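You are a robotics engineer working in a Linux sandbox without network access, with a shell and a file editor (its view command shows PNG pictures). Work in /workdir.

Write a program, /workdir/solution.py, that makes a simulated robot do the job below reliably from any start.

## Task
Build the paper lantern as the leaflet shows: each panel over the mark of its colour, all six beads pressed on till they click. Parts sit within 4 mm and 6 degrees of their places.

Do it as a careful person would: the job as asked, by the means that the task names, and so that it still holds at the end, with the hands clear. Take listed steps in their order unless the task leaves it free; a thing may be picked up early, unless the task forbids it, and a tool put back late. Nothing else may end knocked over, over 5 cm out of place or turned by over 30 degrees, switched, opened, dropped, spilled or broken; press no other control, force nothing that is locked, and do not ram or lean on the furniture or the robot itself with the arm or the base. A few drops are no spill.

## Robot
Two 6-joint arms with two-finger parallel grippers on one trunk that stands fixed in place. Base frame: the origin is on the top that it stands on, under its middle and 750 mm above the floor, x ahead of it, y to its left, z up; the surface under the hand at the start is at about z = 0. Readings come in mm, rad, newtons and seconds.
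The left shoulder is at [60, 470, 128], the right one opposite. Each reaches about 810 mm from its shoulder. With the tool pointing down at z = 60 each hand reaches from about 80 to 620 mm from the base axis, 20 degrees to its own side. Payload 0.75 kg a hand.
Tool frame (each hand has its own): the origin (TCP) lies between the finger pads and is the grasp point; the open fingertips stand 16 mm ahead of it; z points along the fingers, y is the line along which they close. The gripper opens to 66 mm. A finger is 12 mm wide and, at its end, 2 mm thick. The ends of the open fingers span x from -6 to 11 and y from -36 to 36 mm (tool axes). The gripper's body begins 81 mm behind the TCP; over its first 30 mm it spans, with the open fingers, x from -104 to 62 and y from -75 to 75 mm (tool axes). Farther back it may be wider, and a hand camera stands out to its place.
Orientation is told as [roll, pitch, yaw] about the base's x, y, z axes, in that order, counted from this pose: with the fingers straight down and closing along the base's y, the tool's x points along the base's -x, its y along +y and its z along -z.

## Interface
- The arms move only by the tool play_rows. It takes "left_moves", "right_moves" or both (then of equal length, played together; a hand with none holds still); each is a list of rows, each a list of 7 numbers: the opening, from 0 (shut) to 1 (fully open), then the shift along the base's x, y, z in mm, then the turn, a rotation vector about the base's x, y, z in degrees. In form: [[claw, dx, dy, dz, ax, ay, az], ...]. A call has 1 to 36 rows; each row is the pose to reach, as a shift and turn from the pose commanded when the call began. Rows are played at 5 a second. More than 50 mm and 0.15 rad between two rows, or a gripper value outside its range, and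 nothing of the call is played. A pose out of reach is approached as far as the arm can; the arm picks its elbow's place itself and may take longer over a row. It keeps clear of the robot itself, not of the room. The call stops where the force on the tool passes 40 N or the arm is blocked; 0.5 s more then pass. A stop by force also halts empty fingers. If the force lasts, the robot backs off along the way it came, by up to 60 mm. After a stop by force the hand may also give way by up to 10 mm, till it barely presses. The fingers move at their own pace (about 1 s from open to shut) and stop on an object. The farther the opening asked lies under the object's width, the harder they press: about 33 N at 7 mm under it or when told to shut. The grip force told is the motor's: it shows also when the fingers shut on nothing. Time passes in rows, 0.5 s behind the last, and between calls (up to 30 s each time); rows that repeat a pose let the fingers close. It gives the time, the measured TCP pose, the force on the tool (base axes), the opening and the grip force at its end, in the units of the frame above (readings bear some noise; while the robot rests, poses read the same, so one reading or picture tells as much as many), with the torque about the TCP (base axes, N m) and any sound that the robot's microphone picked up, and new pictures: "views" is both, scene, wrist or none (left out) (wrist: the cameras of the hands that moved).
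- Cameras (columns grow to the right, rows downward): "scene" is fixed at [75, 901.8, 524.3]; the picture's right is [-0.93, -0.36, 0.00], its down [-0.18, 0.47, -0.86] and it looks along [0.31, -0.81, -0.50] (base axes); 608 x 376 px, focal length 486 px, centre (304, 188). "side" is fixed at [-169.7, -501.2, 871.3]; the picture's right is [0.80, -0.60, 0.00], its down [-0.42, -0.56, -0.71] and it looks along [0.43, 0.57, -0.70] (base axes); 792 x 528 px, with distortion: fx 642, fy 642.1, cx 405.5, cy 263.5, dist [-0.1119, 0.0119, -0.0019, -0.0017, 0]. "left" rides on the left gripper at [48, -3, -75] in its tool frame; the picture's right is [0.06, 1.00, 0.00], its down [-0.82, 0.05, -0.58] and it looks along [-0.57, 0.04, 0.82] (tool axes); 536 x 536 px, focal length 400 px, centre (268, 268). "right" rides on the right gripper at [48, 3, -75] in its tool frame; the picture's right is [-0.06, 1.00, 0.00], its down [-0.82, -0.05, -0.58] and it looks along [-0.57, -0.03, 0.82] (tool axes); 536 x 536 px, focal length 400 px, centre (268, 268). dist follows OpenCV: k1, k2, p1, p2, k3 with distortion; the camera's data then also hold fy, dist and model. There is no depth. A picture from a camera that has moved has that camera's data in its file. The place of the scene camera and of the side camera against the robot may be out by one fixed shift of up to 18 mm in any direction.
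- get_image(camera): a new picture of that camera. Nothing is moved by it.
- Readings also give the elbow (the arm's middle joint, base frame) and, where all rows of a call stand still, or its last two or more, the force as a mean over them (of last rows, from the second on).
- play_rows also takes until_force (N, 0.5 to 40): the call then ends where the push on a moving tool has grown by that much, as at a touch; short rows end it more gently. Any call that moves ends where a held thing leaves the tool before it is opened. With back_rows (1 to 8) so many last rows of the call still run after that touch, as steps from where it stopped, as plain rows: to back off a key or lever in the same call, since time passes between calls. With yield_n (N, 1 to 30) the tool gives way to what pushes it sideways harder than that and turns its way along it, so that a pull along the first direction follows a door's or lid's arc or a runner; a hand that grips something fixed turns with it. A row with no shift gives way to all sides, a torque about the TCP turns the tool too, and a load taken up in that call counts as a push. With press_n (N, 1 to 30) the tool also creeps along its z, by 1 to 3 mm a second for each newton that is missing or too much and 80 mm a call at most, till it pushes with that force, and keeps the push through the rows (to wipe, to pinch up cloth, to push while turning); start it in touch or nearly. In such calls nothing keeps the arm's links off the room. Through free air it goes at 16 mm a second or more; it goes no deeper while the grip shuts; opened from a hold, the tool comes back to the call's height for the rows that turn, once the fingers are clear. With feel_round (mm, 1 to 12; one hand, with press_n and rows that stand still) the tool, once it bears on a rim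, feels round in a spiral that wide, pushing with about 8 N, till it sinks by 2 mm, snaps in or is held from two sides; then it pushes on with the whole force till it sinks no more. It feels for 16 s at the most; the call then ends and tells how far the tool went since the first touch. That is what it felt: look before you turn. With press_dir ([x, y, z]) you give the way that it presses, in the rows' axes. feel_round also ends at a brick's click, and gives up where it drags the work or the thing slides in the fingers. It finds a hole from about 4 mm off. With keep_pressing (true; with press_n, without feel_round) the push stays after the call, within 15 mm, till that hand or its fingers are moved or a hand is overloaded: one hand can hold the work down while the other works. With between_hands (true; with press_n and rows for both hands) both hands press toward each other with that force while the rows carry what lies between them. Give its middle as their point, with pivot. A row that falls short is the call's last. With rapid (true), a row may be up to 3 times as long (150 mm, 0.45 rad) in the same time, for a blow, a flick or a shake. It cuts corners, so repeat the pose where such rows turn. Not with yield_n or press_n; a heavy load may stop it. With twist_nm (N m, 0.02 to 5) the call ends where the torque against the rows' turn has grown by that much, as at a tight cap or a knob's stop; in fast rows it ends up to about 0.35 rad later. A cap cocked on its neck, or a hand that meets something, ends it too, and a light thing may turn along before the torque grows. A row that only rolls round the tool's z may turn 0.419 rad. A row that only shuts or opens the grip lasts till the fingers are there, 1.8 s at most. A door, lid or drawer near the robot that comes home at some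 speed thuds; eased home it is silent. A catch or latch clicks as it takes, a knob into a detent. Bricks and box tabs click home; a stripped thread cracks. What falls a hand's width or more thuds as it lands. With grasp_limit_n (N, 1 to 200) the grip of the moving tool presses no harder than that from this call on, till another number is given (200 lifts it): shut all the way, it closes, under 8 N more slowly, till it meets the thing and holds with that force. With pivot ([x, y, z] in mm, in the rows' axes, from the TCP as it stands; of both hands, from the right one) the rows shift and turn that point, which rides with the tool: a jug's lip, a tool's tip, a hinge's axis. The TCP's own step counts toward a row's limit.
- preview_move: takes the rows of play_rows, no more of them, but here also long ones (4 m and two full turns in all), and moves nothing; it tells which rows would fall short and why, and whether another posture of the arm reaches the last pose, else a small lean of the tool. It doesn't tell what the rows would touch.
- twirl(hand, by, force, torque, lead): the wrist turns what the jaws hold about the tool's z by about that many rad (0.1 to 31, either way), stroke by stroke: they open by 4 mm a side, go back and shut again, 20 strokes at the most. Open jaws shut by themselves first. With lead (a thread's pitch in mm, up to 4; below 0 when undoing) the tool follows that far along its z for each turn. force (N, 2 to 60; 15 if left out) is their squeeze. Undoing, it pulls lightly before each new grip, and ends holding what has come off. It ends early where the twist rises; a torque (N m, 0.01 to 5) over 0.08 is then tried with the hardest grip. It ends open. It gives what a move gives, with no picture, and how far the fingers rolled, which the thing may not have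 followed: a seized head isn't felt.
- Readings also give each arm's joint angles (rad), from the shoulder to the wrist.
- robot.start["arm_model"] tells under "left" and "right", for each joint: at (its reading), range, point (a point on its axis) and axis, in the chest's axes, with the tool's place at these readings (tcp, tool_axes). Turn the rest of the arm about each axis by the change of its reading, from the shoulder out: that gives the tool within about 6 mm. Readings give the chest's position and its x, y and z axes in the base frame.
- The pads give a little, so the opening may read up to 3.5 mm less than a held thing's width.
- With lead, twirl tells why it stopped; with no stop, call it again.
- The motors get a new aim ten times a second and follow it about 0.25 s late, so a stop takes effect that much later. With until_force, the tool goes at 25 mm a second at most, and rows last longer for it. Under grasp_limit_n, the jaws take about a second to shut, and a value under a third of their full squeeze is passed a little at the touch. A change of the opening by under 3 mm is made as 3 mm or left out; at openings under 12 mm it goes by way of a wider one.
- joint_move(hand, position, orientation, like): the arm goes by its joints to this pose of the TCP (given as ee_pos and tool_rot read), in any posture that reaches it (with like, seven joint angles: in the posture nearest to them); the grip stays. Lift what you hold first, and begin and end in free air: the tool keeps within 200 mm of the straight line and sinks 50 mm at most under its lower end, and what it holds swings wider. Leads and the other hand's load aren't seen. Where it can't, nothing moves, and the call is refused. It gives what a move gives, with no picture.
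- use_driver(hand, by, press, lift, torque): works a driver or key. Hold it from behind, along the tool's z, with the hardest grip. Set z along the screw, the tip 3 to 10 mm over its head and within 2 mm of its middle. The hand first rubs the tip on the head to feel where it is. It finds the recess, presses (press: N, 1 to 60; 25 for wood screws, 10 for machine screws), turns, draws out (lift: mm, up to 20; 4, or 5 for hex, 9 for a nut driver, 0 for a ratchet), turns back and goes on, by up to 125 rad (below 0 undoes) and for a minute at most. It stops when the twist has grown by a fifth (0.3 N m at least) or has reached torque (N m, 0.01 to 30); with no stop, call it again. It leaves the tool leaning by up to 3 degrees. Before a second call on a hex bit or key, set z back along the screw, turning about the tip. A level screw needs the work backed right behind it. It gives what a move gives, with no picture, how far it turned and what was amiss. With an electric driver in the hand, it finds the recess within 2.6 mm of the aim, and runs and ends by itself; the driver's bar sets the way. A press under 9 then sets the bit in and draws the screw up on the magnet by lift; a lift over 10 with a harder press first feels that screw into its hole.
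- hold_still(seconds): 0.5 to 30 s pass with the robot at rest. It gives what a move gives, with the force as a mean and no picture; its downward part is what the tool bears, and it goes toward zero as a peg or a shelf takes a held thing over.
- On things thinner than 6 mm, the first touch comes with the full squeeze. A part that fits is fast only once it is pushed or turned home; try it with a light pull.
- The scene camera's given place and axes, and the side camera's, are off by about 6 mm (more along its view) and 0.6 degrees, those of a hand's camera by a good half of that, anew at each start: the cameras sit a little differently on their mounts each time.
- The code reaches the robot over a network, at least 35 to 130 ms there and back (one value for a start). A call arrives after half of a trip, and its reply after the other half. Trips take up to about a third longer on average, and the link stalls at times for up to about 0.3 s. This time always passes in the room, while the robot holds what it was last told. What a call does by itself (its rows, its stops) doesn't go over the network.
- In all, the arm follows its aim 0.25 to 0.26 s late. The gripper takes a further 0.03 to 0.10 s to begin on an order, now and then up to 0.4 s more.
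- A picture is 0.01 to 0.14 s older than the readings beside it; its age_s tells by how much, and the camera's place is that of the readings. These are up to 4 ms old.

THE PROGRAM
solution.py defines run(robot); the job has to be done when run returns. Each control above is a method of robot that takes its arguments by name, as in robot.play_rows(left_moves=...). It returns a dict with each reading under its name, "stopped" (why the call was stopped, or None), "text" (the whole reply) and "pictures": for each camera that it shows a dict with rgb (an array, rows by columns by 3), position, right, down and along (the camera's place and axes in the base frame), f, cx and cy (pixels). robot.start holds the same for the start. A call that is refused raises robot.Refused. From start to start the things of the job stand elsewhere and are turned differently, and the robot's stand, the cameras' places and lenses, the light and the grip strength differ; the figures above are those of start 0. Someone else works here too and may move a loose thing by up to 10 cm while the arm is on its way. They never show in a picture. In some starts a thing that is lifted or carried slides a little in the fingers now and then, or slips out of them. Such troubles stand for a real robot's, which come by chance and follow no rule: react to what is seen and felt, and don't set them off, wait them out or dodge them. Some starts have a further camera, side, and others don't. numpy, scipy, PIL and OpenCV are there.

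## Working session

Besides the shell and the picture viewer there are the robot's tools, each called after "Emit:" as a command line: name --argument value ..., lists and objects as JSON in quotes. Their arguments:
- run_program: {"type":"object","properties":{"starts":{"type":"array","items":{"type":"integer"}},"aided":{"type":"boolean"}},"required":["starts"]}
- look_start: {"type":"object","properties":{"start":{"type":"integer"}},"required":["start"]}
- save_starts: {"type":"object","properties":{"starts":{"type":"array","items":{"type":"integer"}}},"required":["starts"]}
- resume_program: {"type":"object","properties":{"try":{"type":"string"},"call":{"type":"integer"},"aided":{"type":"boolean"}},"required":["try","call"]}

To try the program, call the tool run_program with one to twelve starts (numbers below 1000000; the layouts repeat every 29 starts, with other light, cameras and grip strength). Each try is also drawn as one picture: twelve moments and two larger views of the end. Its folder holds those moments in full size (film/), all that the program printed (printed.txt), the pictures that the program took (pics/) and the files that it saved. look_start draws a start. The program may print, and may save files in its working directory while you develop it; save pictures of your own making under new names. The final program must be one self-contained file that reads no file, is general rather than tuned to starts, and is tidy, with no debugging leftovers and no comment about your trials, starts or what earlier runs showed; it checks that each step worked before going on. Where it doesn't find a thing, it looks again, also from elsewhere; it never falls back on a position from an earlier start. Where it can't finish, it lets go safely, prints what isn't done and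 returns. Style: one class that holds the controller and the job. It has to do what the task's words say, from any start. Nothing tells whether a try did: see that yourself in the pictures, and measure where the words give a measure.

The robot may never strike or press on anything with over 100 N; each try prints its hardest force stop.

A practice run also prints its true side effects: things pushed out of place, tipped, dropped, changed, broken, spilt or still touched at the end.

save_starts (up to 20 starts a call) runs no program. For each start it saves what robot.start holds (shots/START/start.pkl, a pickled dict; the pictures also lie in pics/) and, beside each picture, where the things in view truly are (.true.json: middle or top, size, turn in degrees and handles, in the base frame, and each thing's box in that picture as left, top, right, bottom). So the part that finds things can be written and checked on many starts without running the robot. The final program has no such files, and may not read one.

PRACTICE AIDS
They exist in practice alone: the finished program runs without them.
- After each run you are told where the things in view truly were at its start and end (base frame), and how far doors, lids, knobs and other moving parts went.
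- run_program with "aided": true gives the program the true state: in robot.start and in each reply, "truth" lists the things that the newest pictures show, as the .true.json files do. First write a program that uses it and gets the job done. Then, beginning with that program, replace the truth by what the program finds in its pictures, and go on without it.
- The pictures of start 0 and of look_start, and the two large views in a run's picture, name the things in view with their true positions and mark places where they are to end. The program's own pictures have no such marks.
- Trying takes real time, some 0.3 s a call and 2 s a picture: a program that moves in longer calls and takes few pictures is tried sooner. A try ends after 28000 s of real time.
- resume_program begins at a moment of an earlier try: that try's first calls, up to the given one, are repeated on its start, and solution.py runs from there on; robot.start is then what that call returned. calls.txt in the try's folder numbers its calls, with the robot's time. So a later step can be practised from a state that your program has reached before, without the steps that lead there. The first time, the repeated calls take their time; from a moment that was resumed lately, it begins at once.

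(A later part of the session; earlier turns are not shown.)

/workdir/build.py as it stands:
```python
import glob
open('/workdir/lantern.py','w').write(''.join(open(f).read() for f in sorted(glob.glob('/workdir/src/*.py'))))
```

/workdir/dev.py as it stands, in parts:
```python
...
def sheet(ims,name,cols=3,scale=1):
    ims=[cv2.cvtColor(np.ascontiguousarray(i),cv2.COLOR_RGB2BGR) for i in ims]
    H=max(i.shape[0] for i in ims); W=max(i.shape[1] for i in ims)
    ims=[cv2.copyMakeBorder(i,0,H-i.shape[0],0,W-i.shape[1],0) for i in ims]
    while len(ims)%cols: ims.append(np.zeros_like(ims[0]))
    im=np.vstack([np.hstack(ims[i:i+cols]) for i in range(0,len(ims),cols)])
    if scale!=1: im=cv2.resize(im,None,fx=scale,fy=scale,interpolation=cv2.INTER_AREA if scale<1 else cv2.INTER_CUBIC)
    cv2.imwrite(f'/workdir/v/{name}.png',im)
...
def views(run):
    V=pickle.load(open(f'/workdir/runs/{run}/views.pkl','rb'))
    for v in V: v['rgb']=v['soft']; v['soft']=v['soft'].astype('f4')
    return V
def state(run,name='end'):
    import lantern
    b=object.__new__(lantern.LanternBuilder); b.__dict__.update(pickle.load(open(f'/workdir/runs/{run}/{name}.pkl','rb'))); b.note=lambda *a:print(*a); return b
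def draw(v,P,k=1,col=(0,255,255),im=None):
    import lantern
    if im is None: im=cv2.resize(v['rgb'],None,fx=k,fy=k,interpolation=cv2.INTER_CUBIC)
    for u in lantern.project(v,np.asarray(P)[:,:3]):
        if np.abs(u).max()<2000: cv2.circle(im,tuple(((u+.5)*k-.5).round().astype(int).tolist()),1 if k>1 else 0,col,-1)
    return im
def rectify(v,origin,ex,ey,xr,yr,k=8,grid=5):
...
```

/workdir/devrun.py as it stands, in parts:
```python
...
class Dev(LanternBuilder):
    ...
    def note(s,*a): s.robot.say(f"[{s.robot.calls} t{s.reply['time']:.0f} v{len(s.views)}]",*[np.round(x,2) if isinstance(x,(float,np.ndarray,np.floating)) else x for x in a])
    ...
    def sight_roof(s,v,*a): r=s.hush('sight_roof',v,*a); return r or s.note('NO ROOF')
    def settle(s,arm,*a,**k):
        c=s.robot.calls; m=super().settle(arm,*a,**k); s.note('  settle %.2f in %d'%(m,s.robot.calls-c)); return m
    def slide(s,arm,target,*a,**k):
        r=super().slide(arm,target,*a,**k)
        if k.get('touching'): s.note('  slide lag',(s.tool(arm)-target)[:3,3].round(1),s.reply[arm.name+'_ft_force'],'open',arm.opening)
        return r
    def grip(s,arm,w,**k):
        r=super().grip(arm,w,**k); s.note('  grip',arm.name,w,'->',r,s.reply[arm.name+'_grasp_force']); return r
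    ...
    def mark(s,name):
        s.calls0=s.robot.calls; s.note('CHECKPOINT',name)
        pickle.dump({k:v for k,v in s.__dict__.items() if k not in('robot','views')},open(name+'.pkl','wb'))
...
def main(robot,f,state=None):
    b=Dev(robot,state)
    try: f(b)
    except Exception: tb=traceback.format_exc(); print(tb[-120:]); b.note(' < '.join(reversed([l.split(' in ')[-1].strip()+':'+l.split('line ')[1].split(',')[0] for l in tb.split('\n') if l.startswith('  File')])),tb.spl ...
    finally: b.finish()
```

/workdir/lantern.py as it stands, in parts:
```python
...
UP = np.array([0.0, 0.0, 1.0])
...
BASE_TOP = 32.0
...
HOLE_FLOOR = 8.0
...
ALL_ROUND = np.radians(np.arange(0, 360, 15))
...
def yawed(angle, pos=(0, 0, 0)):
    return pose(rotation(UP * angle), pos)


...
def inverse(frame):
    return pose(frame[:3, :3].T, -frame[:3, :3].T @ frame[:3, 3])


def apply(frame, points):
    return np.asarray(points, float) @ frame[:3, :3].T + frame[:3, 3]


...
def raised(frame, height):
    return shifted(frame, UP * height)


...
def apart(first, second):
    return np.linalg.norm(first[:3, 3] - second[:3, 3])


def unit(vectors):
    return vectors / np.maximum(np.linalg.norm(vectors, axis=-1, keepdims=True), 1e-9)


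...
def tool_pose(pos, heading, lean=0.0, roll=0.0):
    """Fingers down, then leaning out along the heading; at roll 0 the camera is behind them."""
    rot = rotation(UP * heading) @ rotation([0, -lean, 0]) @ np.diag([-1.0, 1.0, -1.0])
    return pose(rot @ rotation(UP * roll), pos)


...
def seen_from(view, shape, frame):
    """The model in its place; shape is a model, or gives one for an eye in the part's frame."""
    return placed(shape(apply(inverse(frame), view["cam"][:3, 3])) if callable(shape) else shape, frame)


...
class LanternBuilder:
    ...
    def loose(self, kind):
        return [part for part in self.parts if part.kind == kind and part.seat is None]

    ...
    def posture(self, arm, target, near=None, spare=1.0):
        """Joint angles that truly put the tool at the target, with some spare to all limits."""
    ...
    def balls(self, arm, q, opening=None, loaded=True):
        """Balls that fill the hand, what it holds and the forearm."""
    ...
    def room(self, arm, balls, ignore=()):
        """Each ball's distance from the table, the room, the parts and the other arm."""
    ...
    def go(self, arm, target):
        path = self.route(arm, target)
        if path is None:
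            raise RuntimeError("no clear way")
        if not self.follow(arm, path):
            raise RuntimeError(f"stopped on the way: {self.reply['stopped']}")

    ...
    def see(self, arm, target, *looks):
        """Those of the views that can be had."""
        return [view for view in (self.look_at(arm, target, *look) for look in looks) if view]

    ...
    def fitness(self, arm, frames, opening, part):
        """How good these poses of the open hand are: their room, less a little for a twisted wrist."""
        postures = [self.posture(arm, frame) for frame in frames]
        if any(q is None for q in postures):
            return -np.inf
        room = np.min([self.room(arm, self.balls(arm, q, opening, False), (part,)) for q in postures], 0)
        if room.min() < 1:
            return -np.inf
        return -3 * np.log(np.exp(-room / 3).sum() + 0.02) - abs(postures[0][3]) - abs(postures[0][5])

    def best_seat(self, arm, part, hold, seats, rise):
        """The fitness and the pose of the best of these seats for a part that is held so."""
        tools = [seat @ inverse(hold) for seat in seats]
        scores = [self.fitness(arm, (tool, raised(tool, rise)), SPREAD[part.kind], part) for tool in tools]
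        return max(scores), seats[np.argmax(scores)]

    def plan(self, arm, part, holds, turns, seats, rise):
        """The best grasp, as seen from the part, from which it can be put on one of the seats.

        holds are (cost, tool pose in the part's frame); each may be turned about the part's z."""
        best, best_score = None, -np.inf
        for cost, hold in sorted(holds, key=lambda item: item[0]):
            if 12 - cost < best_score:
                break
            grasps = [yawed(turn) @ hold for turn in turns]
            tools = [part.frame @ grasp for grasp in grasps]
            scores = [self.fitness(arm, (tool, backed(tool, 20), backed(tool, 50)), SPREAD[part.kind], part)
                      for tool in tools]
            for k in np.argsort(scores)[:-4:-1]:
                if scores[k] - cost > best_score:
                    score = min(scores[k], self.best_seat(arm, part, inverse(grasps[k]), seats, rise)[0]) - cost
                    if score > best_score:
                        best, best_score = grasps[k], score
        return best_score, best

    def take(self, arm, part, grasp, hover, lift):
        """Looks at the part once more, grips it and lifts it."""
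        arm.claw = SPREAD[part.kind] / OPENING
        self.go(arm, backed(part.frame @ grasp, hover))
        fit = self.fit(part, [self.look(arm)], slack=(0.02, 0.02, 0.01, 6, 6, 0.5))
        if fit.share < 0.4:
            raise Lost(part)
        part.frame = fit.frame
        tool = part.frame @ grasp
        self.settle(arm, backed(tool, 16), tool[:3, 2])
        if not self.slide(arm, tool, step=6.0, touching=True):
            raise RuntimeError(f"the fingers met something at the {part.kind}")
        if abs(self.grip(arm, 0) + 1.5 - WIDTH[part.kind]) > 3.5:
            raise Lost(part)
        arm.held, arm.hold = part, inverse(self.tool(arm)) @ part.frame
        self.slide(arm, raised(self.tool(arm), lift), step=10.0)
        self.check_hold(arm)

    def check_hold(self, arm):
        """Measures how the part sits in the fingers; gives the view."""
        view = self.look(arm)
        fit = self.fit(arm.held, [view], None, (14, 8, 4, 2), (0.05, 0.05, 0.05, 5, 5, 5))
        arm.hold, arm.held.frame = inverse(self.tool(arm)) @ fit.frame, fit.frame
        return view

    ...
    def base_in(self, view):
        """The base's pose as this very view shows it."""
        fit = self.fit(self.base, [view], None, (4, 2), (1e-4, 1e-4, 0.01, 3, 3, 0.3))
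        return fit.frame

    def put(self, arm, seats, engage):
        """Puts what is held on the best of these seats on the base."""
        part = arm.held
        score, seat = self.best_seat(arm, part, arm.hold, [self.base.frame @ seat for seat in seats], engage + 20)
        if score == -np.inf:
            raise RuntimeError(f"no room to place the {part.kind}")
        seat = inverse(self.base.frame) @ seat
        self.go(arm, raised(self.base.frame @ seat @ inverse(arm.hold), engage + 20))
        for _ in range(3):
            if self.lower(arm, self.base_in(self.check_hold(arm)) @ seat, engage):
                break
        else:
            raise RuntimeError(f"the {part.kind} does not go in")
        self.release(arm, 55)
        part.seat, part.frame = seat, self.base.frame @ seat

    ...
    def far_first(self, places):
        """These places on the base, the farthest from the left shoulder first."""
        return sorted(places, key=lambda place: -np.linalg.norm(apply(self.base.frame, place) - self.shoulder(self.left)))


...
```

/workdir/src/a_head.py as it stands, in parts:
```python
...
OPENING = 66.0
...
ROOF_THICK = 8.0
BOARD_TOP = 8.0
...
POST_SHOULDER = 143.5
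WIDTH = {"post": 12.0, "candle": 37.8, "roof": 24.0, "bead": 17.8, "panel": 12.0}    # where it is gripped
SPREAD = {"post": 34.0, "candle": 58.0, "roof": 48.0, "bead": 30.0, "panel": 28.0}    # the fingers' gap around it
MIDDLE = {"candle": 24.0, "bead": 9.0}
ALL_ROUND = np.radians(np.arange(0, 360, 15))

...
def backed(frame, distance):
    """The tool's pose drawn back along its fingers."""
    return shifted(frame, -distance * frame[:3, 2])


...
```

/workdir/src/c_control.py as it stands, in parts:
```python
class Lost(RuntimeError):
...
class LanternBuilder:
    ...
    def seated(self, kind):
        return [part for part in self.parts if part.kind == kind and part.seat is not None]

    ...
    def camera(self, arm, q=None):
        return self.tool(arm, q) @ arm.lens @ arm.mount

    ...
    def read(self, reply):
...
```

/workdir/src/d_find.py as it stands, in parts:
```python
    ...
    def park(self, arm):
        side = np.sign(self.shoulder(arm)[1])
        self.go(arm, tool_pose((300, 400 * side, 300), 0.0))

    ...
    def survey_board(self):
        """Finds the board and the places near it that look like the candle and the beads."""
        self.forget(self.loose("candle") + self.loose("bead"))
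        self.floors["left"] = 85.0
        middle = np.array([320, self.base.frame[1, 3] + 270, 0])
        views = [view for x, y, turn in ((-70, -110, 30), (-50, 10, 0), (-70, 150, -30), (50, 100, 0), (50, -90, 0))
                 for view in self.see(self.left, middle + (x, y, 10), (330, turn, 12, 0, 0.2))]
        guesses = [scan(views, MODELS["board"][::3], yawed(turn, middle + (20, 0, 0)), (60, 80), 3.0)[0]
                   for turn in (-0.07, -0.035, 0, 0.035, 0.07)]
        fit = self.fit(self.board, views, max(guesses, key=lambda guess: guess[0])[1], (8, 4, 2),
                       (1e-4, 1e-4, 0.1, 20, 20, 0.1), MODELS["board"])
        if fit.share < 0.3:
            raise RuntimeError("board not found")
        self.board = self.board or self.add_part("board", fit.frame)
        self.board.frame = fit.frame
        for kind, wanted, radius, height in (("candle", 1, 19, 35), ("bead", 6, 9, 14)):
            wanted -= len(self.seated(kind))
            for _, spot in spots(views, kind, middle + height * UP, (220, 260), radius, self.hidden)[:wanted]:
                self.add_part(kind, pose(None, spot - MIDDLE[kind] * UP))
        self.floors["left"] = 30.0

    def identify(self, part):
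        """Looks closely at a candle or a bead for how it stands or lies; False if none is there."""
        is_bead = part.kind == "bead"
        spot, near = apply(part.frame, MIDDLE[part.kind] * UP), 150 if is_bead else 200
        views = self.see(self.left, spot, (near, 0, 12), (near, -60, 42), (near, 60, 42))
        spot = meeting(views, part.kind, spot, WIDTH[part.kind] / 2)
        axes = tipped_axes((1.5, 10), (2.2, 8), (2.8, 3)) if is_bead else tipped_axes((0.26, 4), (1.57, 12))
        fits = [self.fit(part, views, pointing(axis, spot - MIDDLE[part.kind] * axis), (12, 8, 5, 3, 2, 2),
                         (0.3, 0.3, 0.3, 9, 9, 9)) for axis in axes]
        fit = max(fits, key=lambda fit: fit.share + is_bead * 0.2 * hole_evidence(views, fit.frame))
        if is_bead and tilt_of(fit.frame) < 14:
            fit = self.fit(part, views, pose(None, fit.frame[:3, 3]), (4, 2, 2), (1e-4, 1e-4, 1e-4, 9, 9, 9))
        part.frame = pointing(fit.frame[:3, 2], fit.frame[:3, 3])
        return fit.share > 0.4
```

```bash
cd /workdir; cut -c1-170 runs/021_start0/dbg.txt
```

```text
[36 t60 v0] plan left post [412. 349.   9.] score 11.6 lean 0 cpu 0.4
[38 t63 v1]   fit post 1 share 0.73 good 48 [-0.1 -0.1  0. ] [ 1.2 -0.4 -0. ]
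[45 t74 v1]   settle 1.13 in 7
[46 t75 v1]   slide lag [ 0.9  0.8 -0.3] [0.5, -0.5, 2.6] open 34.0
[47 t77 v1]   grip left 0 -> 10.6 32.8
[49 t79 v2]   fit post 1 share 0.83 good 67 [-0.5 -0.4 -0. ] [ 1.2  0.2 -0.6]
[51 t83 v3]   fit post 1 share 0.82 good 67 [-0.1 -0.3 -0.2] [-0.5  0.5  0.7]
[51 t83 v3]   fit base 1 share 0.72 good 94 [ 0.  0. -0.] [ 0.3  0.3 -0. ]
[56 t91 v3]   settle 0.66 in 5
[57 t92 v3]   slide lag [0.6 0.1 2.6] [-0.3, -0.2, 2.5] open 10.6
[58 t94 v3]   slide lag [-0.   0.8  2.7] [-0.1, -1.4, 2.6] open 10.6
[59 t95 v3]   grip left 34.0 -> 33.6 0.2
[60 t97 v3] plan left post [471. 347.   9.] score 11.0 lean 0 cpu 0.5
[62 t101 v4]   fit post 1 share 0.72 good 48 [ 0.5 -0.3  0. ] [2.3 0.9 0.1]
[65 t106 v4]   settle 0.39 in 3
[66 t107 v4]   slide lag [-0.5 -0.1 -0.6] [1.1, -1.0, 2.5] open 33.6
[67 t109 v4]   grip left 0 -> 10.5 32.5
[69 t110 v5]   fit post 1 share 0.61 good 53 [-0.6  1.3  0.2] [-2.1 -1.1 -3.2]
[71 t116 v6]   fit post 1 share 0.78 good 64 [-1.9 -1.  -0.3] [ 1.1 -2.7  2.3]
[71 t116 v6]   fit base 1 share 0.72 good 127 [-0. -0.  0.] [ 0.4 -0.2  0. ]
[73 t119 v6]   settle 0.66 in 2
[74 t121 v6]   slide lag [-0.5  0.5  1.2] [-0.8, -0.9, 2.9] open 10.5
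[75 t122 v6]   slide lag [0.2 0.7 1.8] [-0.4, -0.8, 7.4] open 10.5
[76 t124 v6]   grip left 34.0 -> 33.5 0.0
[77 t126 v6] plan left post [414. 425.   9.] score 11.6 lean 0 cpu 0.5
[79 t130 v7]   fit post 1 share 0.69 good 43 [-0.5  0.1  0. ] [ 0.4 -0.8  0. ]
[83 t137 v7]   settle 0.51 in 4
[84 t138 v7]   slide lag [-1.2 -0.7 -1.3] [1.2, -0.3, 2.6] open 33.5
[85 t140 v7]   grip left 0 -> 10.6 32.6
[87 t142 v8]   fit post 1 share 0.69 good 63 [-0.  -0.5 -0. ] [ 2.  -0.6 -2. ]
[89 t146 v9]   fit post 1 share 0.80 good 64 [-0.5 -0.1 -0.3] [-1.6 -0.   0.3]
[89 t146 v9]   fit base 1 share 0.73 good 129 [ 0. -0.  0.] [ 0.   0.4 -0.2]
[92 t151 v9]   settle 0.67 in 3
[93 t153 v9]   slide lag [ 1.5 -0.8  0.4] [0.5, 0.3, 1.5] open 10.6
[94 t154 v9]   slide lag [ 1.2 -1.   2.1] [0.4, 0.7, 8.0] open 10.6
[95 t156 v9]   grip left 34.0 -> 33.6 0.0
[96 t158 v9] plan left post [474. 422.   8.] score 10.9 lean 0 cpu 0.4
[98 t161 v10]   fit post 1 share 0.74 good 48 [0.1 0.1 0. ] [1.1 0.4 0.1]
[102 t168 v10]   settle 0.39 in 4
[103 t169 v10]   slide lag [ 0.4  0.2 -0.1] [0.7, -0.7, 2.6] open 33.6
[104 t171 v10]   grip left 0 -> 10.5 32.6
[106 t172 v11]   fit post 1 share 0.72 good 57 [-0.3 -0.5 -0.1] [ 0.1 -0.   0.6]
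[108 t178 v12]   fit post 1 share 0.80 good 64 [-0.  -0.2 -0. ] [-0.4  0.6  0.3]
[108 t178 v12]   fit base 1 share 0.72 good 183 [-0. -0. -0.] [ 0.4 -0.3  0. ]
[115 t189 v12]   settle 1.48 in 7
[116 t191 v12]   slide lag [ 0.7 -0.2  0.2] [-0.3, -0.7, 2.1] open 10.5
[117 t192 v12]   slide lag [ 0.9 -0.6  2.3] [1.5, 0.0, 8.4] open 10.5
[118 t194 v12]   grip left 34.0 -> 33.5 0.1
[119 t196 v12] plan left post [414. 499.   8.] score 11.6 lean 0 cpu 0.4
[121 t200 v13]   fit post 1 share 0.75 good 48 [-0.1 -0.3 -0. ] [1.6 0.1 0. ]
[124 t205 v13]   settle 0.61 in 3
[125 t206 v13]   slide lag [-0.2  0.4 -0.5] [0.2, -0.2, 1.2] open 33.5
[126 t208 v13]   grip left 0 -> 10.5 33.4
[128 t210 v14]   fit post 1 share 0.76 good 60 [-0.5 -0.7 -0. ] [1.  0.1 0.4]
[130 t215 v15]   fit post 1 share 0.77 good 60 [ 0.  -0.3 -0. ] [-0.5  0.4  0.8]
[130 t215 v15]   fit base 1 share 0.77 good 171 [ 0. -0.  0.] [-0.6  0.2 -0.1]
[132 t218 v15]   settle 0.41 in 2
[133 t219 v15]   slide lag [ 0.7 -0.1  1.8] [1.2, 0.2, 2.2] open 10.5
[134 t221 v15]   slide lag [ 0.2 -0.9  2.7] [1.6, -0.8, 8.6] open 10.5
[135 t223 v15]   grip left 34.0 -> 33.5 0.1
[136 t225 v15] plan left post [475. 497.   7.] score 10.5 lean 0 cpu 0.4
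[138 t229 v16]   fit post 1 share 0.75 good 48 [-0.1  0.3 -0. ] [0.5 0.6 0.1]
[141 t234 v16]   settle 0.52 in 3
[142 t235 v16]   slide lag [-1.6  0.5 -0.1] [1.3, -0.3, 2.1] open 33.5
[143 t237 v16]   grip left 0 -> 10.5 33.1
[145 t239 v17]   fit post 1 share 0.82 good 65 [-0.6 -1.7 -0.1] [2.8 0.3 1.1]
[147 t246 v18]   fit post 1 share 0.81 good 62 [ 0.  -0.3 -0. ] [-0.2  0.7  0.4]
[147 t246 v18]   fit base 1 share 0.75 good 121 [-0.  0.  0.] [-0.2  0.  -0. ]
[151 t252 v18]   settle 0.68 in 4
[152 t253 v18]   slide lag [ 0.5 -0.8 -0.3] [-0.5, 0.4, 2.1] open 10.5
[153 t255 v18]   slide lag [ 0.6 -1.3  2.2] [0.5, -0.7, 10.3] open 10.5
[154 t257 v18]   grip left 34.0 -> 33.5 0.2
[155 t259 v18] CHECKPOINT posts
[165 t270 v23] [('board', [349.0, 425.0, -0.0]), ('candle', [306.0, 434.0, 11.0]), ('bead', [240.0, 376.0, 5.0]), ('bead', [252.0, 499.0, 5.0]), ('bead', [307.0, 490.0, 5
[171 t283 v26] identify candle True [304.2 434.5   9.7] tilt 0
[171 t283 v26] CHECKPOINT end
```

```bash
cd /workdir
cat > src/f_job.py <<'E'

    # ------------------------------------------------------------ the steps

    def far_first(self, places):
        """These places on the base, the farthest from the left shoulder first."""
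        shoulder = self.shoulder(self.left)
        return sorted(places, key=lambda place: -np.linalg.norm(apply(self.base.frame, place) - shoulder))

    def on_base(self, seats):
        return [self.base.frame @ seat for seat in seats]

    def set_post(self, hole):
        arm = self.left
        seats = [yawed(turn, hole) for turn in ALL_ROUND]
        post = min(self.loose("post"), key=lambda post: apart(post.frame, self.base.frame))
        holds = [(abs(lean) / 2, tool_pose(136 * UP, 0, np.radians(lean))) for lean in (0, 10, 20)]
        _, grasp = self.plan(arm, post, holds, ALL_ROUND, self.on_base(seats), 44)
        self.take(arm, post, grasp, 60, 45)
        self.put(arm, seats, BASE_TOP - HOLE_FLOOR)
E
python3 build.py
cat > t5.py <<'E'
from dev import *
from lantern import *
b=state('021_start0'); L=b.left; c=b.loose('candle')[0]
b.send=None
for h in (40,46,52):
  for lean in (-15,0,10,20,30):
    hold=inverse(tool_pose(h*UP,0,np.radians(lean)))
    best=[]
    for t in np.radians(np.arange(0,360,5)):
        tool=b.base.frame@yawed(t,32*UP)@inverse(hold)
        qs=[b.posture(L,raised(tool,z)) for z in (0,15,30)]
        if any(q is None for q in qs): continue
        best.append(min(b.room(L,b.balls(L,q,50,False)[:-8],(c,)).min() for q in qs))
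    print(h,lean,np.round(sorted(best)[::-1][:6],1))
V=views('021_start0'); sheet([V[i]['rgb'] for i in (3,18,23,24,25,26) if i<len(V)],'a',3,.8)
E
python3 t5.py
```

```text
40 -15 [4.4 4.4 4.4 4.4 4.4 4.4]
40 0 [-0. -0. -0. -0. -0. -0.]
40 10 [0.7 0.7 0.7 0.7 0.7 0.7]
40 20 [9.2 9.2 9.2 9.2 9.2 9.2]
40 30 [7.8 7.8 7.8 7.8 7.8 7.8]
46 -15 [5.2 5.2 5.2 5.2 5.2 5.2]
46 0 [1.5 1.5 1.5 1.5 1.5 1.5]
46 10 [2.1 2.1 2.1 2.1 2.1 2.1]
46 20 [9.5 9.5 9.5 9.5 9.5 9.5]
46 30 [7.8 7.8 7.8 7.8 7.8 7.8]
52 -15 [7.4 7.4 7.4 7.4 7.4 7.4]
52 0 [3. 3. 3. 3. 3. 3.]
52 10 [3.7 3.7 3.7 3.7 3.7 3.7]
52 20 [11.2 11.2 11.2 11.2 11.2 11.2]
52 30 [7.8 7.8 7.8 7.8 7.8 7.7]
```

View /workdir/v/a.png

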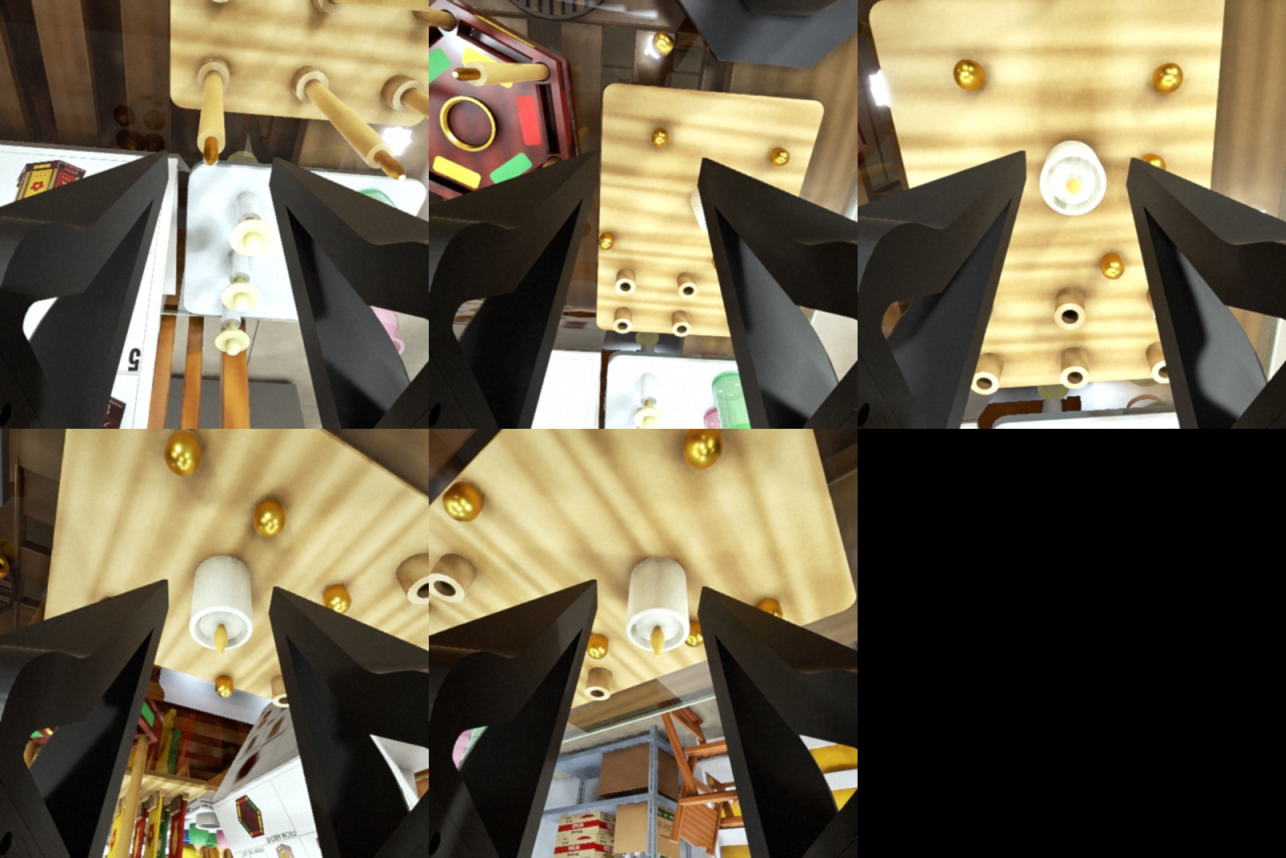

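```bash
cd /workdir; python3 - <<'E'
a=open('src/a_head.py').read()
i=a.index('WIDTH = {'); j=a.index('ALL_ROUND =')
a=a[:i]+'''
# For each kind: its width in the grip, the fingers' gap around it, the height of its middle, the height
# over its seat at which the seat takes it, and the height up to which the way down is narrow.
KINDS = {"post": Record(width=12.0, spread=34.0, middle=82.0, engage=24.0, above=44.0),
         "candle": Record(width=37.8, spread=54.0, middle=24.0, engage=8.0, above=90.0),
         "roof": Record(width=24.0, spread=48.0, middle=8.0, engage=20.5, above=45.0),
         "bead": Record(width=17.8, spread=30.0, middle=9.0, engage=12.5, above=40.0),
         "panel": Record(width=12.0, spread=28.0, middle=76.0, engage=144.0, above=160.0)}
'''+a[j:]
open('src/a_head.py','w').write(a)
d=open('src/d_find.py').read()
d=d.replace("MIDDLE[kind]","KINDS[kind].middle").replace("MIDDLE[part.kind]","kind.middle").replace("WIDTH[part.kind]","kind.width")
d=d.replace('''        is_bead = part.kind == "bead"''','''        is_bead, kind = part.kind == "bead", KINDS[part.kind]''')
open('src/d_find.py','w').write(d)
E
cat >> src/d_find.py <<'E'

    def survey_roof(self):
        """Finds the roof with the right hand's camera."""
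        arm, seen = self.right, 0
        middle = self.roof.frame[:3, 3] if self.roof else np.array([225, self.base.frame[1, 3] - 310, BOARD_TOP])
        for look in ((380, 0, 12), (270, 0, 5), (270, 60, 20, 40), (270, -50, 25, -30), (270, -60, 15, 40),
                     (280, 10, 40)):
            if any(self.sight_roof(view, middle) for view in self.see(arm, middle + ROOF_THICK * UP, look)):
                middle, seen = self.roof.frame[:3, 3], seen + 1
        if seen < 3:
            raise RuntimeError("roof not found")

    def survey_panels(self):
        """Finds the panels that stand in their racks."""
        middle = np.array([428, self.base.frame[1, 3] - 290, 150])
        views = self.see(self.right, middle, (250, 0, 25), (250, -45, 30), (250, 40, 30), (200, 0, 10))
        return views
E
cat > src/e_hand.py <<'E'

    # ------------------------------------------------------------ taking and placing

    def fitness(self, arm, frames, part):
        """How good these poses of the open hand are: their room, less a little for a twisted wrist."""
        room, q = np.inf, None
        for frame in frames:
            q = self.posture(arm, frame, q)
            if q is None:
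                return -np.inf
            room = np.minimum(room, self.room(arm, self.balls(arm, q, KINDS[part.kind].spread, False), (part,)))
            if room.min() < 1:
                return -np.inf
        return -3 * np.log(np.exp(-room / 3).sum() + 0.02) - abs(q[3]) - abs(q[5])

    def best_seat(self, arm, part, hold, seats):
        """The fitness and the pose of the best of these seats for a part that is held so."""
        above = KINDS[part.kind].above
        rises = np.linspace(0, above, int(above / 20) + 1)
        scores = [self.fitness(arm, [raised(seat @ inverse(hold), rise) for rise in rises], part) for seat in seats]
        return max(scores), seats[np.argmax(scores)]

    def plan(self, arm, part, holds, turns, seats):
        """The best grasp, as seen from the part, from which it can be put on one of the seats.

        holds are (cost, tool pose in the part's frame); each may be turned about the part's z."""
        best, best_score = None, -np.inf
        for cost, hold in sorted(holds, key=lambda item: item[0]):
            if 12 - cost < best_score:
                break
            grasps = [yawed(turn) @ hold for turn in turns]
            tools = [part.frame @ grasp for grasp in grasps]
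            scores = [self.fitness(arm, (tool, backed(tool, 20), backed(tool, 50)), part) for tool in tools]
            for k in np.argsort(scores)[:-4:-1]:
                if scores[k] - cost > best_score:
                    score = min(scores[k], self.best_seat(arm, part, inverse(grasps[k]), seats)[0]) - cost
                    if score > best_score:
                        best, best_score = grasps[k], score
        return best_score, best

    def take(self, arm, part, grasp, hover, lift):
        """Looks at the part once more, grips it and lifts it."""
        arm.claw = KINDS[part.kind].spread / OPENING
        self.go(arm, backed(part.frame @ grasp, hover))
        fit = self.fit(part, [self.look(arm)], slack=(0.02, 0.02, 0.01, 6, 6, 0.5))
        if fit.share < 0.4:
            raise Lost(part)
        part.frame = fit.frame
        tool = part.frame @ grasp
        self.settle(arm, backed(tool, 16), tool[:3, 2], within=1.0)
        if not self.slide(arm, tool, step=6.0, touching=True):
            raise RuntimeError(f"the fingers met something at the {part.kind}")
        if abs(self.grip(arm, 0) + 1.5 - KINDS[part.kind].width) > 3.5:
            raise Lost(part)
        arm.held, arm.hold = part, inverse(self.tool(arm)) @ part.frame
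        self.slide(arm, raised(self.tool(arm), lift), step=10.0)
        self.check_hold(arm)

    def check_hold(self, arm):
        """Measures how the part sits in the fingers; gives the view."""
        view = self.look(arm)
        fit = self.fit(arm.held, [view], None, (14, 8, 4, 2), (0.05, 0.05, 0.05, 5, 5, 5))
        arm.hold, arm.held.frame = inverse(self.tool(arm)) @ fit.frame, fit.frame
        return view

    def lower(self, arm, seat):
        """Lowers what is held to its seat; False if it catches."""
        tool, engage = seat @ inverse(arm.hold), KINDS[arm.held.kind].engage
        self.settle(arm, raised(tool, engage + 4), -UP, arm.hold[:3, 3], within=0.8)
        for height in sorted({max(engage - 8, -1.5), -1.5}, reverse=True):
            moved = self.slide(arm, raised(tool, height), step=5.0, touching=True)
            if not moved or arm.held.frame[2, 3] - seat[2, 3] > max(height, 0) + 4:
                self.slide(arm, raised(tool, engage + 15))
                return False
        return True

    def release(self, arm, rise):
        """Opens the fingers and lifts them off."""
        part, tool = arm.held, self.tool(arm)
        arm.held = None
        self.grip(arm, KINDS[part.kind].spread)
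        self.slide(arm, raised(tool, rise), step=12.0)

    def base_in(self, view):
        """The base's pose as this very view shows it."""
        fit = self.fit(self.base, [view], None, (4, 2), (1e-4, 1e-4, 0.01, 3, 3, 0.3))
        return fit.frame

    def put(self, arm, seats):
        """Puts what is held on the best of these seats on the base."""
        part, kind = arm.held, KINDS[arm.held.kind]
        score, seat = self.best_seat(arm, part, arm.hold, self.on_base(seats))
        if score == -np.inf:
            raise RuntimeError(f"no room to place the {part.kind}")
        tool, seat = seat @ inverse(arm.hold), inverse(self.base.frame) @ seat
        self.go(arm, raised(tool, kind.above))
        if kind.above > kind.engage + 40:
            self.slide(arm, raised(tool, kind.engage + 25))
        for _ in range(3):
            if self.lower(arm, self.base_in(self.check_hold(arm)) @ seat):
                break
        else:
            raise RuntimeError(f"the {part.kind} does not go in")
        self.release(arm, max(55, kind.above))
        part.seat, part.frame = seat, self.base.frame @ seat
E
python3 - <<'E'
f=open('/workdir/src/f_job.py').read()
f=f.replace("self.on_base(seats), 44)","self.on_base(seats))").replace("self.put(arm, seats, BASE_TOP - HOLE_FLOOR)","self.put(arm, seats)")
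f+='''
    def set_candle(self):
        arm, candle = self.left, self.loose("candle")[0]
        seats = [yawed(turn, BASE_TOP * UP) for turn in np.radians(np.arange(0, 360, 5))]
        holds = [(cost, tool_pose(46 * UP, 0, np.radians(lean))) for cost, lean in ((0, 22), (1, 30), (2, -15))]
        _, grasp = self.plan(arm, candle, holds, ALL_ROUND, self.on_base(seats))
        self.take(arm, candle, grasp, 60, 40)
        self.put(arm, seats)

    def take_roof(self):
        seats = [yawed(k * np.pi / 3, (HOLE_FLOOR + POST_SHOULDER) * UP) for k in range(6)]
        holds = [(lean / 4, tool_pose(37 * UP, 0, np.radians(lean))) for lean in range(0, 70, 10)]
        self.park(self.right)
        plans = [(*self.plan(arm, self.roof, holds, ALL_ROUND, self.on_base(seats)), arm) for arm in self.arms]
        _, grasp, arm = max(plans, key=lambda plan: plan[0])
        self.take(arm, self.roof, grasp, 70, 40)
        return arm, seats
'''
open('/workdir/src/f_job.py','w').write(f)
E
python3 build.py; cat > solution.py <<'E'
import sys; sys.path.insert(0,'/workdir')
from devrun import *
def job(b):
    L,R=b.left,b.right
    b.set_candle()
    vs=b.see(L,apply(b.base.frame,100*UP),(300,0,35),(300,-50,35),(300,50,35))
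    for p in b.seated('post')+b.seated('candle'): b.fit(p,vs)
    b.park(L)
    b.survey_roof(); b.note(b.roof.frame[:3,3],np.degrees(b.roof.frame[:2,2]))
    b.survey_panels()
    b.see(R,(428,-110,100),(330,-60,65),(330,-25,65)); b.see(R,(468,-120,140),(150,-50,50),(160,-90,40))
    b.mark('candle')
def run(robot): main(robot,job)
E
python3 -c "import lantern"
```

```text
(no output)
```

Emit:
resume_program --try "021_start0" --call 171 --aided true

```text
start 0: the program ran to its end; ended at 383 s after 57 calls; force stops 0; side effects: none; picture: runs/022_start0/film.png
truly, at the start (base frame, mm): lantern base middle [234.0, 203.0, 20.0], turned -173.0 degrees; bamboo post middle [470.0, 505.0, 90.0], turned -90.0 degrees; bamboo post middle [470.0, 430.0, 90.0], turned -90.0 degrees; bamboo post middle [470.0, 355.0, 90.0], turned -90.0 degrees; bamboo post middle [410.0, 505.0, 90.0], turned -90.0 degrees; bamboo post middle [410.0, 430.0, 90.0], turned -90.0 degrees; bamboo post middle [410.0, 355.0, 90.0], turned -90.0 degrees; battery candle middle [300.0, 439.0, 42.0], turned -79.0 degrees; lantern roof middle [239.0, -147.0, 30.0], turned 104.0 degrees; red lantern panel middle [468.0, -69.0, 84.0], turned -90.0 degrees; yellow lantern panel middle [422.0, -69.0, 84.0], turned -90.0 degrees; green lantern panel middle [376.0, -69.0, 84.0], turned -90.0 degrees; red lantern panel middle [422.0, -159.0, 84.0], turned -90.0 degrees; yellow lantern panel middle [376.0, -159.0, 84.0], turned -90.0 degrees; green lantern panel middle [468.0, -159.0, 84.0], turned -90.0 degrees; gold bead middle [358.0, 330.0, 18.0], turned 153.0 degrees
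truly, at the end (base frame, mm): lantern base middle [234.0, 203.0, 20.0], turned -173.0 degrees; bamboo post middle [185.0, 268.0, 90.0], turned -145.0 degrees; bamboo post middle [153.0, 193.0, 90.0], turned -160.0 degrees; bamboo post middle [201.0, 127.0, 90.0], turned -167.0 degrees; bamboo post middle [266.0, 278.0, 90.0], turned -130.0 degrees; bamboo post middle [316.0, 212.0, 90.0], turned -115.0 degrees; bamboo post middle [283.0, 137.0, 90.0], turned -130.0 degrees; battery candle middle [234.0, 202.0, 66.0], turned -165.0 degrees; lantern roof middle [239.0, -147.0, 30.0], turned 104.0 degrees; red lantern panel middle [468.0, -69.0, 84.0], turned -90.0 degrees; yellow lantern panel middle [422.0, -69.0, 84.0], turned -90.0 degrees; green lantern panel middle [376.0, -69.0, 84.0], turned -90.0 degrees; red lantern panel middle [422.0, -159.0, 84.0], turned -90.0 degrees; yellow lantern panel middle [376.0, -159.0, 84.0], turned -90.0 degrees; green lantern panel middle [468.0, -159.0, 84.0], turned -90.0 degrees; gold bead middle [358.0, 330.0, 18.0], turned 152.0 degrees
```

```bash
cd /workdir; cut -c1-170 runs/022_start0/dbg.txt
```

```text
[171 t284 v0] plan left candle [304. 435.  10.] score 6.2 lean 22 cpu 6.1
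[173 t293 v1]   fit candle 1 share 0.65 good 59 [-0.  -0.2 -0. ] [-0.2  0.1 -0.1]
[177 t300 v1]   settle 0.70 in 4
[178 t301 v1]   slide lag [0.3 0.1 0.5] [0.0, -0.8, 2.1] open 53.5
[179 t302 v1]   grip left 0 -> 36.3 32.7
[181 t304 v2]   fit candle 1 share 0.54 good 44 [-0.1 -1.7  1. ] [ 1.5  0.8 -1.9]
[184 t313 v3]   fit candle 1 share 0.48 good 39 [-2.2  0.1  0.3] [-0.9  1.6 -2.4]
[184 t313 v3]   fit base 1 share 0.58 good 93 [ 0. -0. -0.] [-0.1  0.2 -0.2]
[189 t321 v3]   settle 0.39 in 5
[190 t322 v3]   slide lag [ 0.4 -1.2  2.9] [-0.3, 1.0, 12.2] open 36.3
[191 t323 v3]   slide lag [ 0.5 -1.1  4.3] [-1.6, 1.5, 14.0] open 36.3
[192 t325 v3]   grip left 54.0 -> 54.3 0.0
[199 t337 v6]   fit post 3 share 0.71 good 167 [0.  0.1 0. ] [-0.7 -0.1  0.1]
[199 t337 v6]   fit post 3 share 0.75 good 307 [-0.1  0.  -0.1] [-0.8  0.3  0.5]
[199 t337 v6]   fit post 3 share 0.73 good 226 [-0.1  0.1 -0. ] [-1.   0.6  0.4]
[199 t337 v6]   fit post 3 share 0.72 good 166 [ 0.  0. -0.] [-0.5  0.2  0.5]
[199 t337 v6]   fit post 3 share 0.75 good 145 [ 0.  -0.2  0. ] [-0.3 -0.1  0.4]
[199 t337 v6]   fit post 3 share 0.74 good 250 [-0.  -0.2 -0. ] [-0.4  0.   1. ]
[199 t337 v6]   fit candle 3 share 0.62 good 120 [-0.2 -0.3  0. ] [-0.5 -0.4  1.8]
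[212 t360 v12] [ 238.63 -149.99    7.86] [-0.24  0.17]
[228 t382 v20] CHECKPOINT candle
[228 t382 v20] CHECKPOINT end
```

```bash
cd /workdir; ls runs/022_start0/film; sed -n 1,30p runs/022_start0/calls.txt | cut -c1-150 | tail -5; cat > t5.py <<'E'
from dev import *
from lantern import *
V=views('022_start0'); 
v=V[2]; T=v['tool']; print(np.degrees(np.arctan2(T[1,0],T[0,0])), T[:3,3])
ims=[]
for i in (0,1,2):
    v=V[i]; im=None
    F=v['held'][0][1] if v['held'] else [f for k,f in v['parts'] if k=='candle'][0]
    ims.append(draw(v,seen_from(v,candle_model,F)))
sheet(ims,'a',3,.9)
E
python3 t5.py
```

```text
00_60s.png
01_79s.png
02_91s.png
03_109s.png
04_130s.png
05_154s.png
06_173s.png
07_206s.png
08_246s.png
09_293s.png
10_330s.png
11_383s.png
26 40.7 s play_rows
27 40.9 s get_image
28 46.0 s play_rows
29 46.1 s get_image
30 51.6 s play_rows
94.54551638525629 [231.82 200.62 107.65]
```

View /workdir/v/a.png

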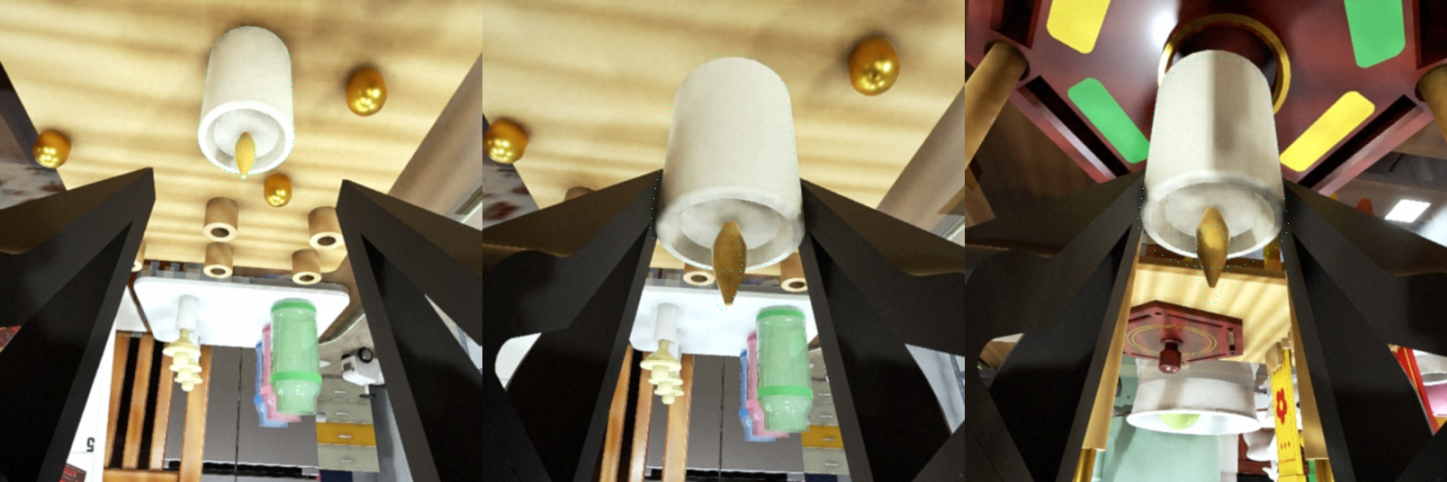

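View /workdir/runs/022_start0/film.png

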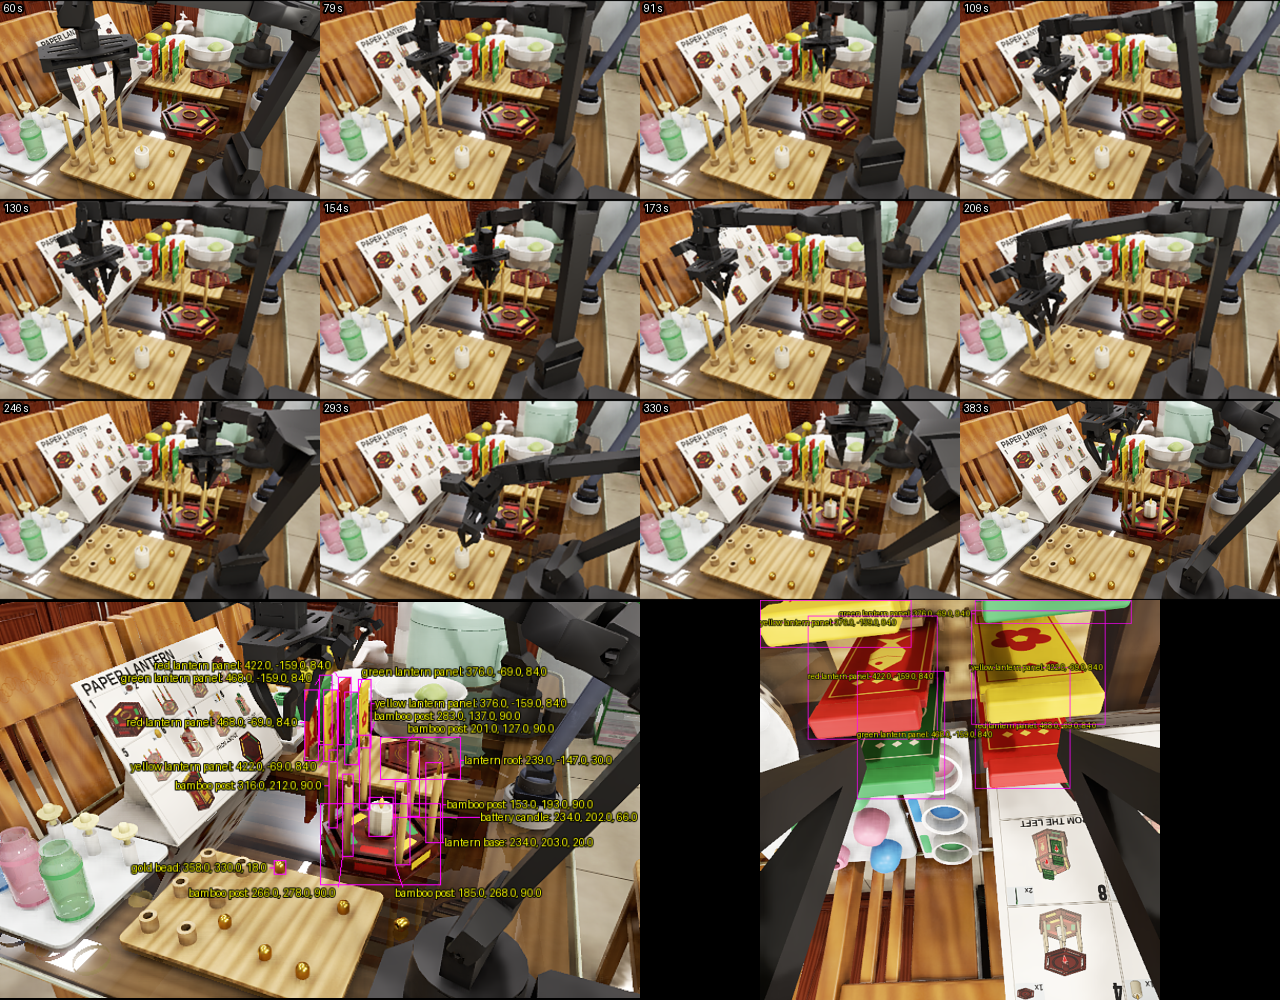

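```bash
cd /workdir; cat > t5.py <<'E'
from dev import *
from lantern import *
V=views('022_start0'); b=state('022_start0')
for i in (2,3,4,5): print(i,[(t['centre'][:2],t['yaw']) for t in V[i]['truth'] if 'post' in t['name']])
ims=[]
v=V[1]; F=v['held'][0][1]; e=v['cam'][:3,3]; side=unit(np.cross(UP,e-F[:3,3]))
W=views('021_start0')
F0=[f for k,f in V[0]['parts'] if k=='candle'][0]
for v,F in((V[0],F0),(W[24],F0),(V[3],[f for k,f in V[3]['parts'] if k=='candle'][0])):
    e=v['cam'][:3,3]; side=unit(np.cross(UP,e-F[:3,3]))
    ims.append(rectify(v,F[:3,3]*(1,1,0)+UP*(8 if F is F0 else 32),side,UP,(-26,26),(-12,82),7))
ims.append(rectify(W[23],F0[:3,3]*(1,1,0)+UP*56,(1,0,0),(0,1,0),(-26,26),(-26,26),7))
sheet(ims,'a',4)
sheet([V[i]['rgb'] for i in range(12,20)],'b',4,.7)
E
python3 t5.py
```

```text
2 [([185.0, 269.0], -145.0), ([153.0, 193.0], -160.0), ([201.0, 127.0], -167.0), ([266.0, 278.0], -130.0), ([316.0, 212.0], -115.0), ([283.0, 137.0], -130.0)]
3 [([185.0, 268.0], -145.0), ([153.0, 193.0], -160.0), ([201.0, 127.0], -167.0), ([266.0, 278.0], -130.0), ([316.0, 212.0], -115.0), ([283.0, 137.0], -130.0)]
4 [([185.0, 268.0], -145.0), ([153.0, 193.0], -160.0), ([201.0, 127.0], -167.0), ([266.0, 278.0], -130.0), ([316.0, 212.0], -115.0), ([283.0, 137.0], -130.0)]
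5 [([185.0, 268.0], -145.0), ([153.0, 193.0], -160.0), ([201.0, 127.0], -167.0), ([266.0, 278.0], -130.0), ([316.0, 212.0], -115.0), ([283.0, 137.0], -130.0)]
```

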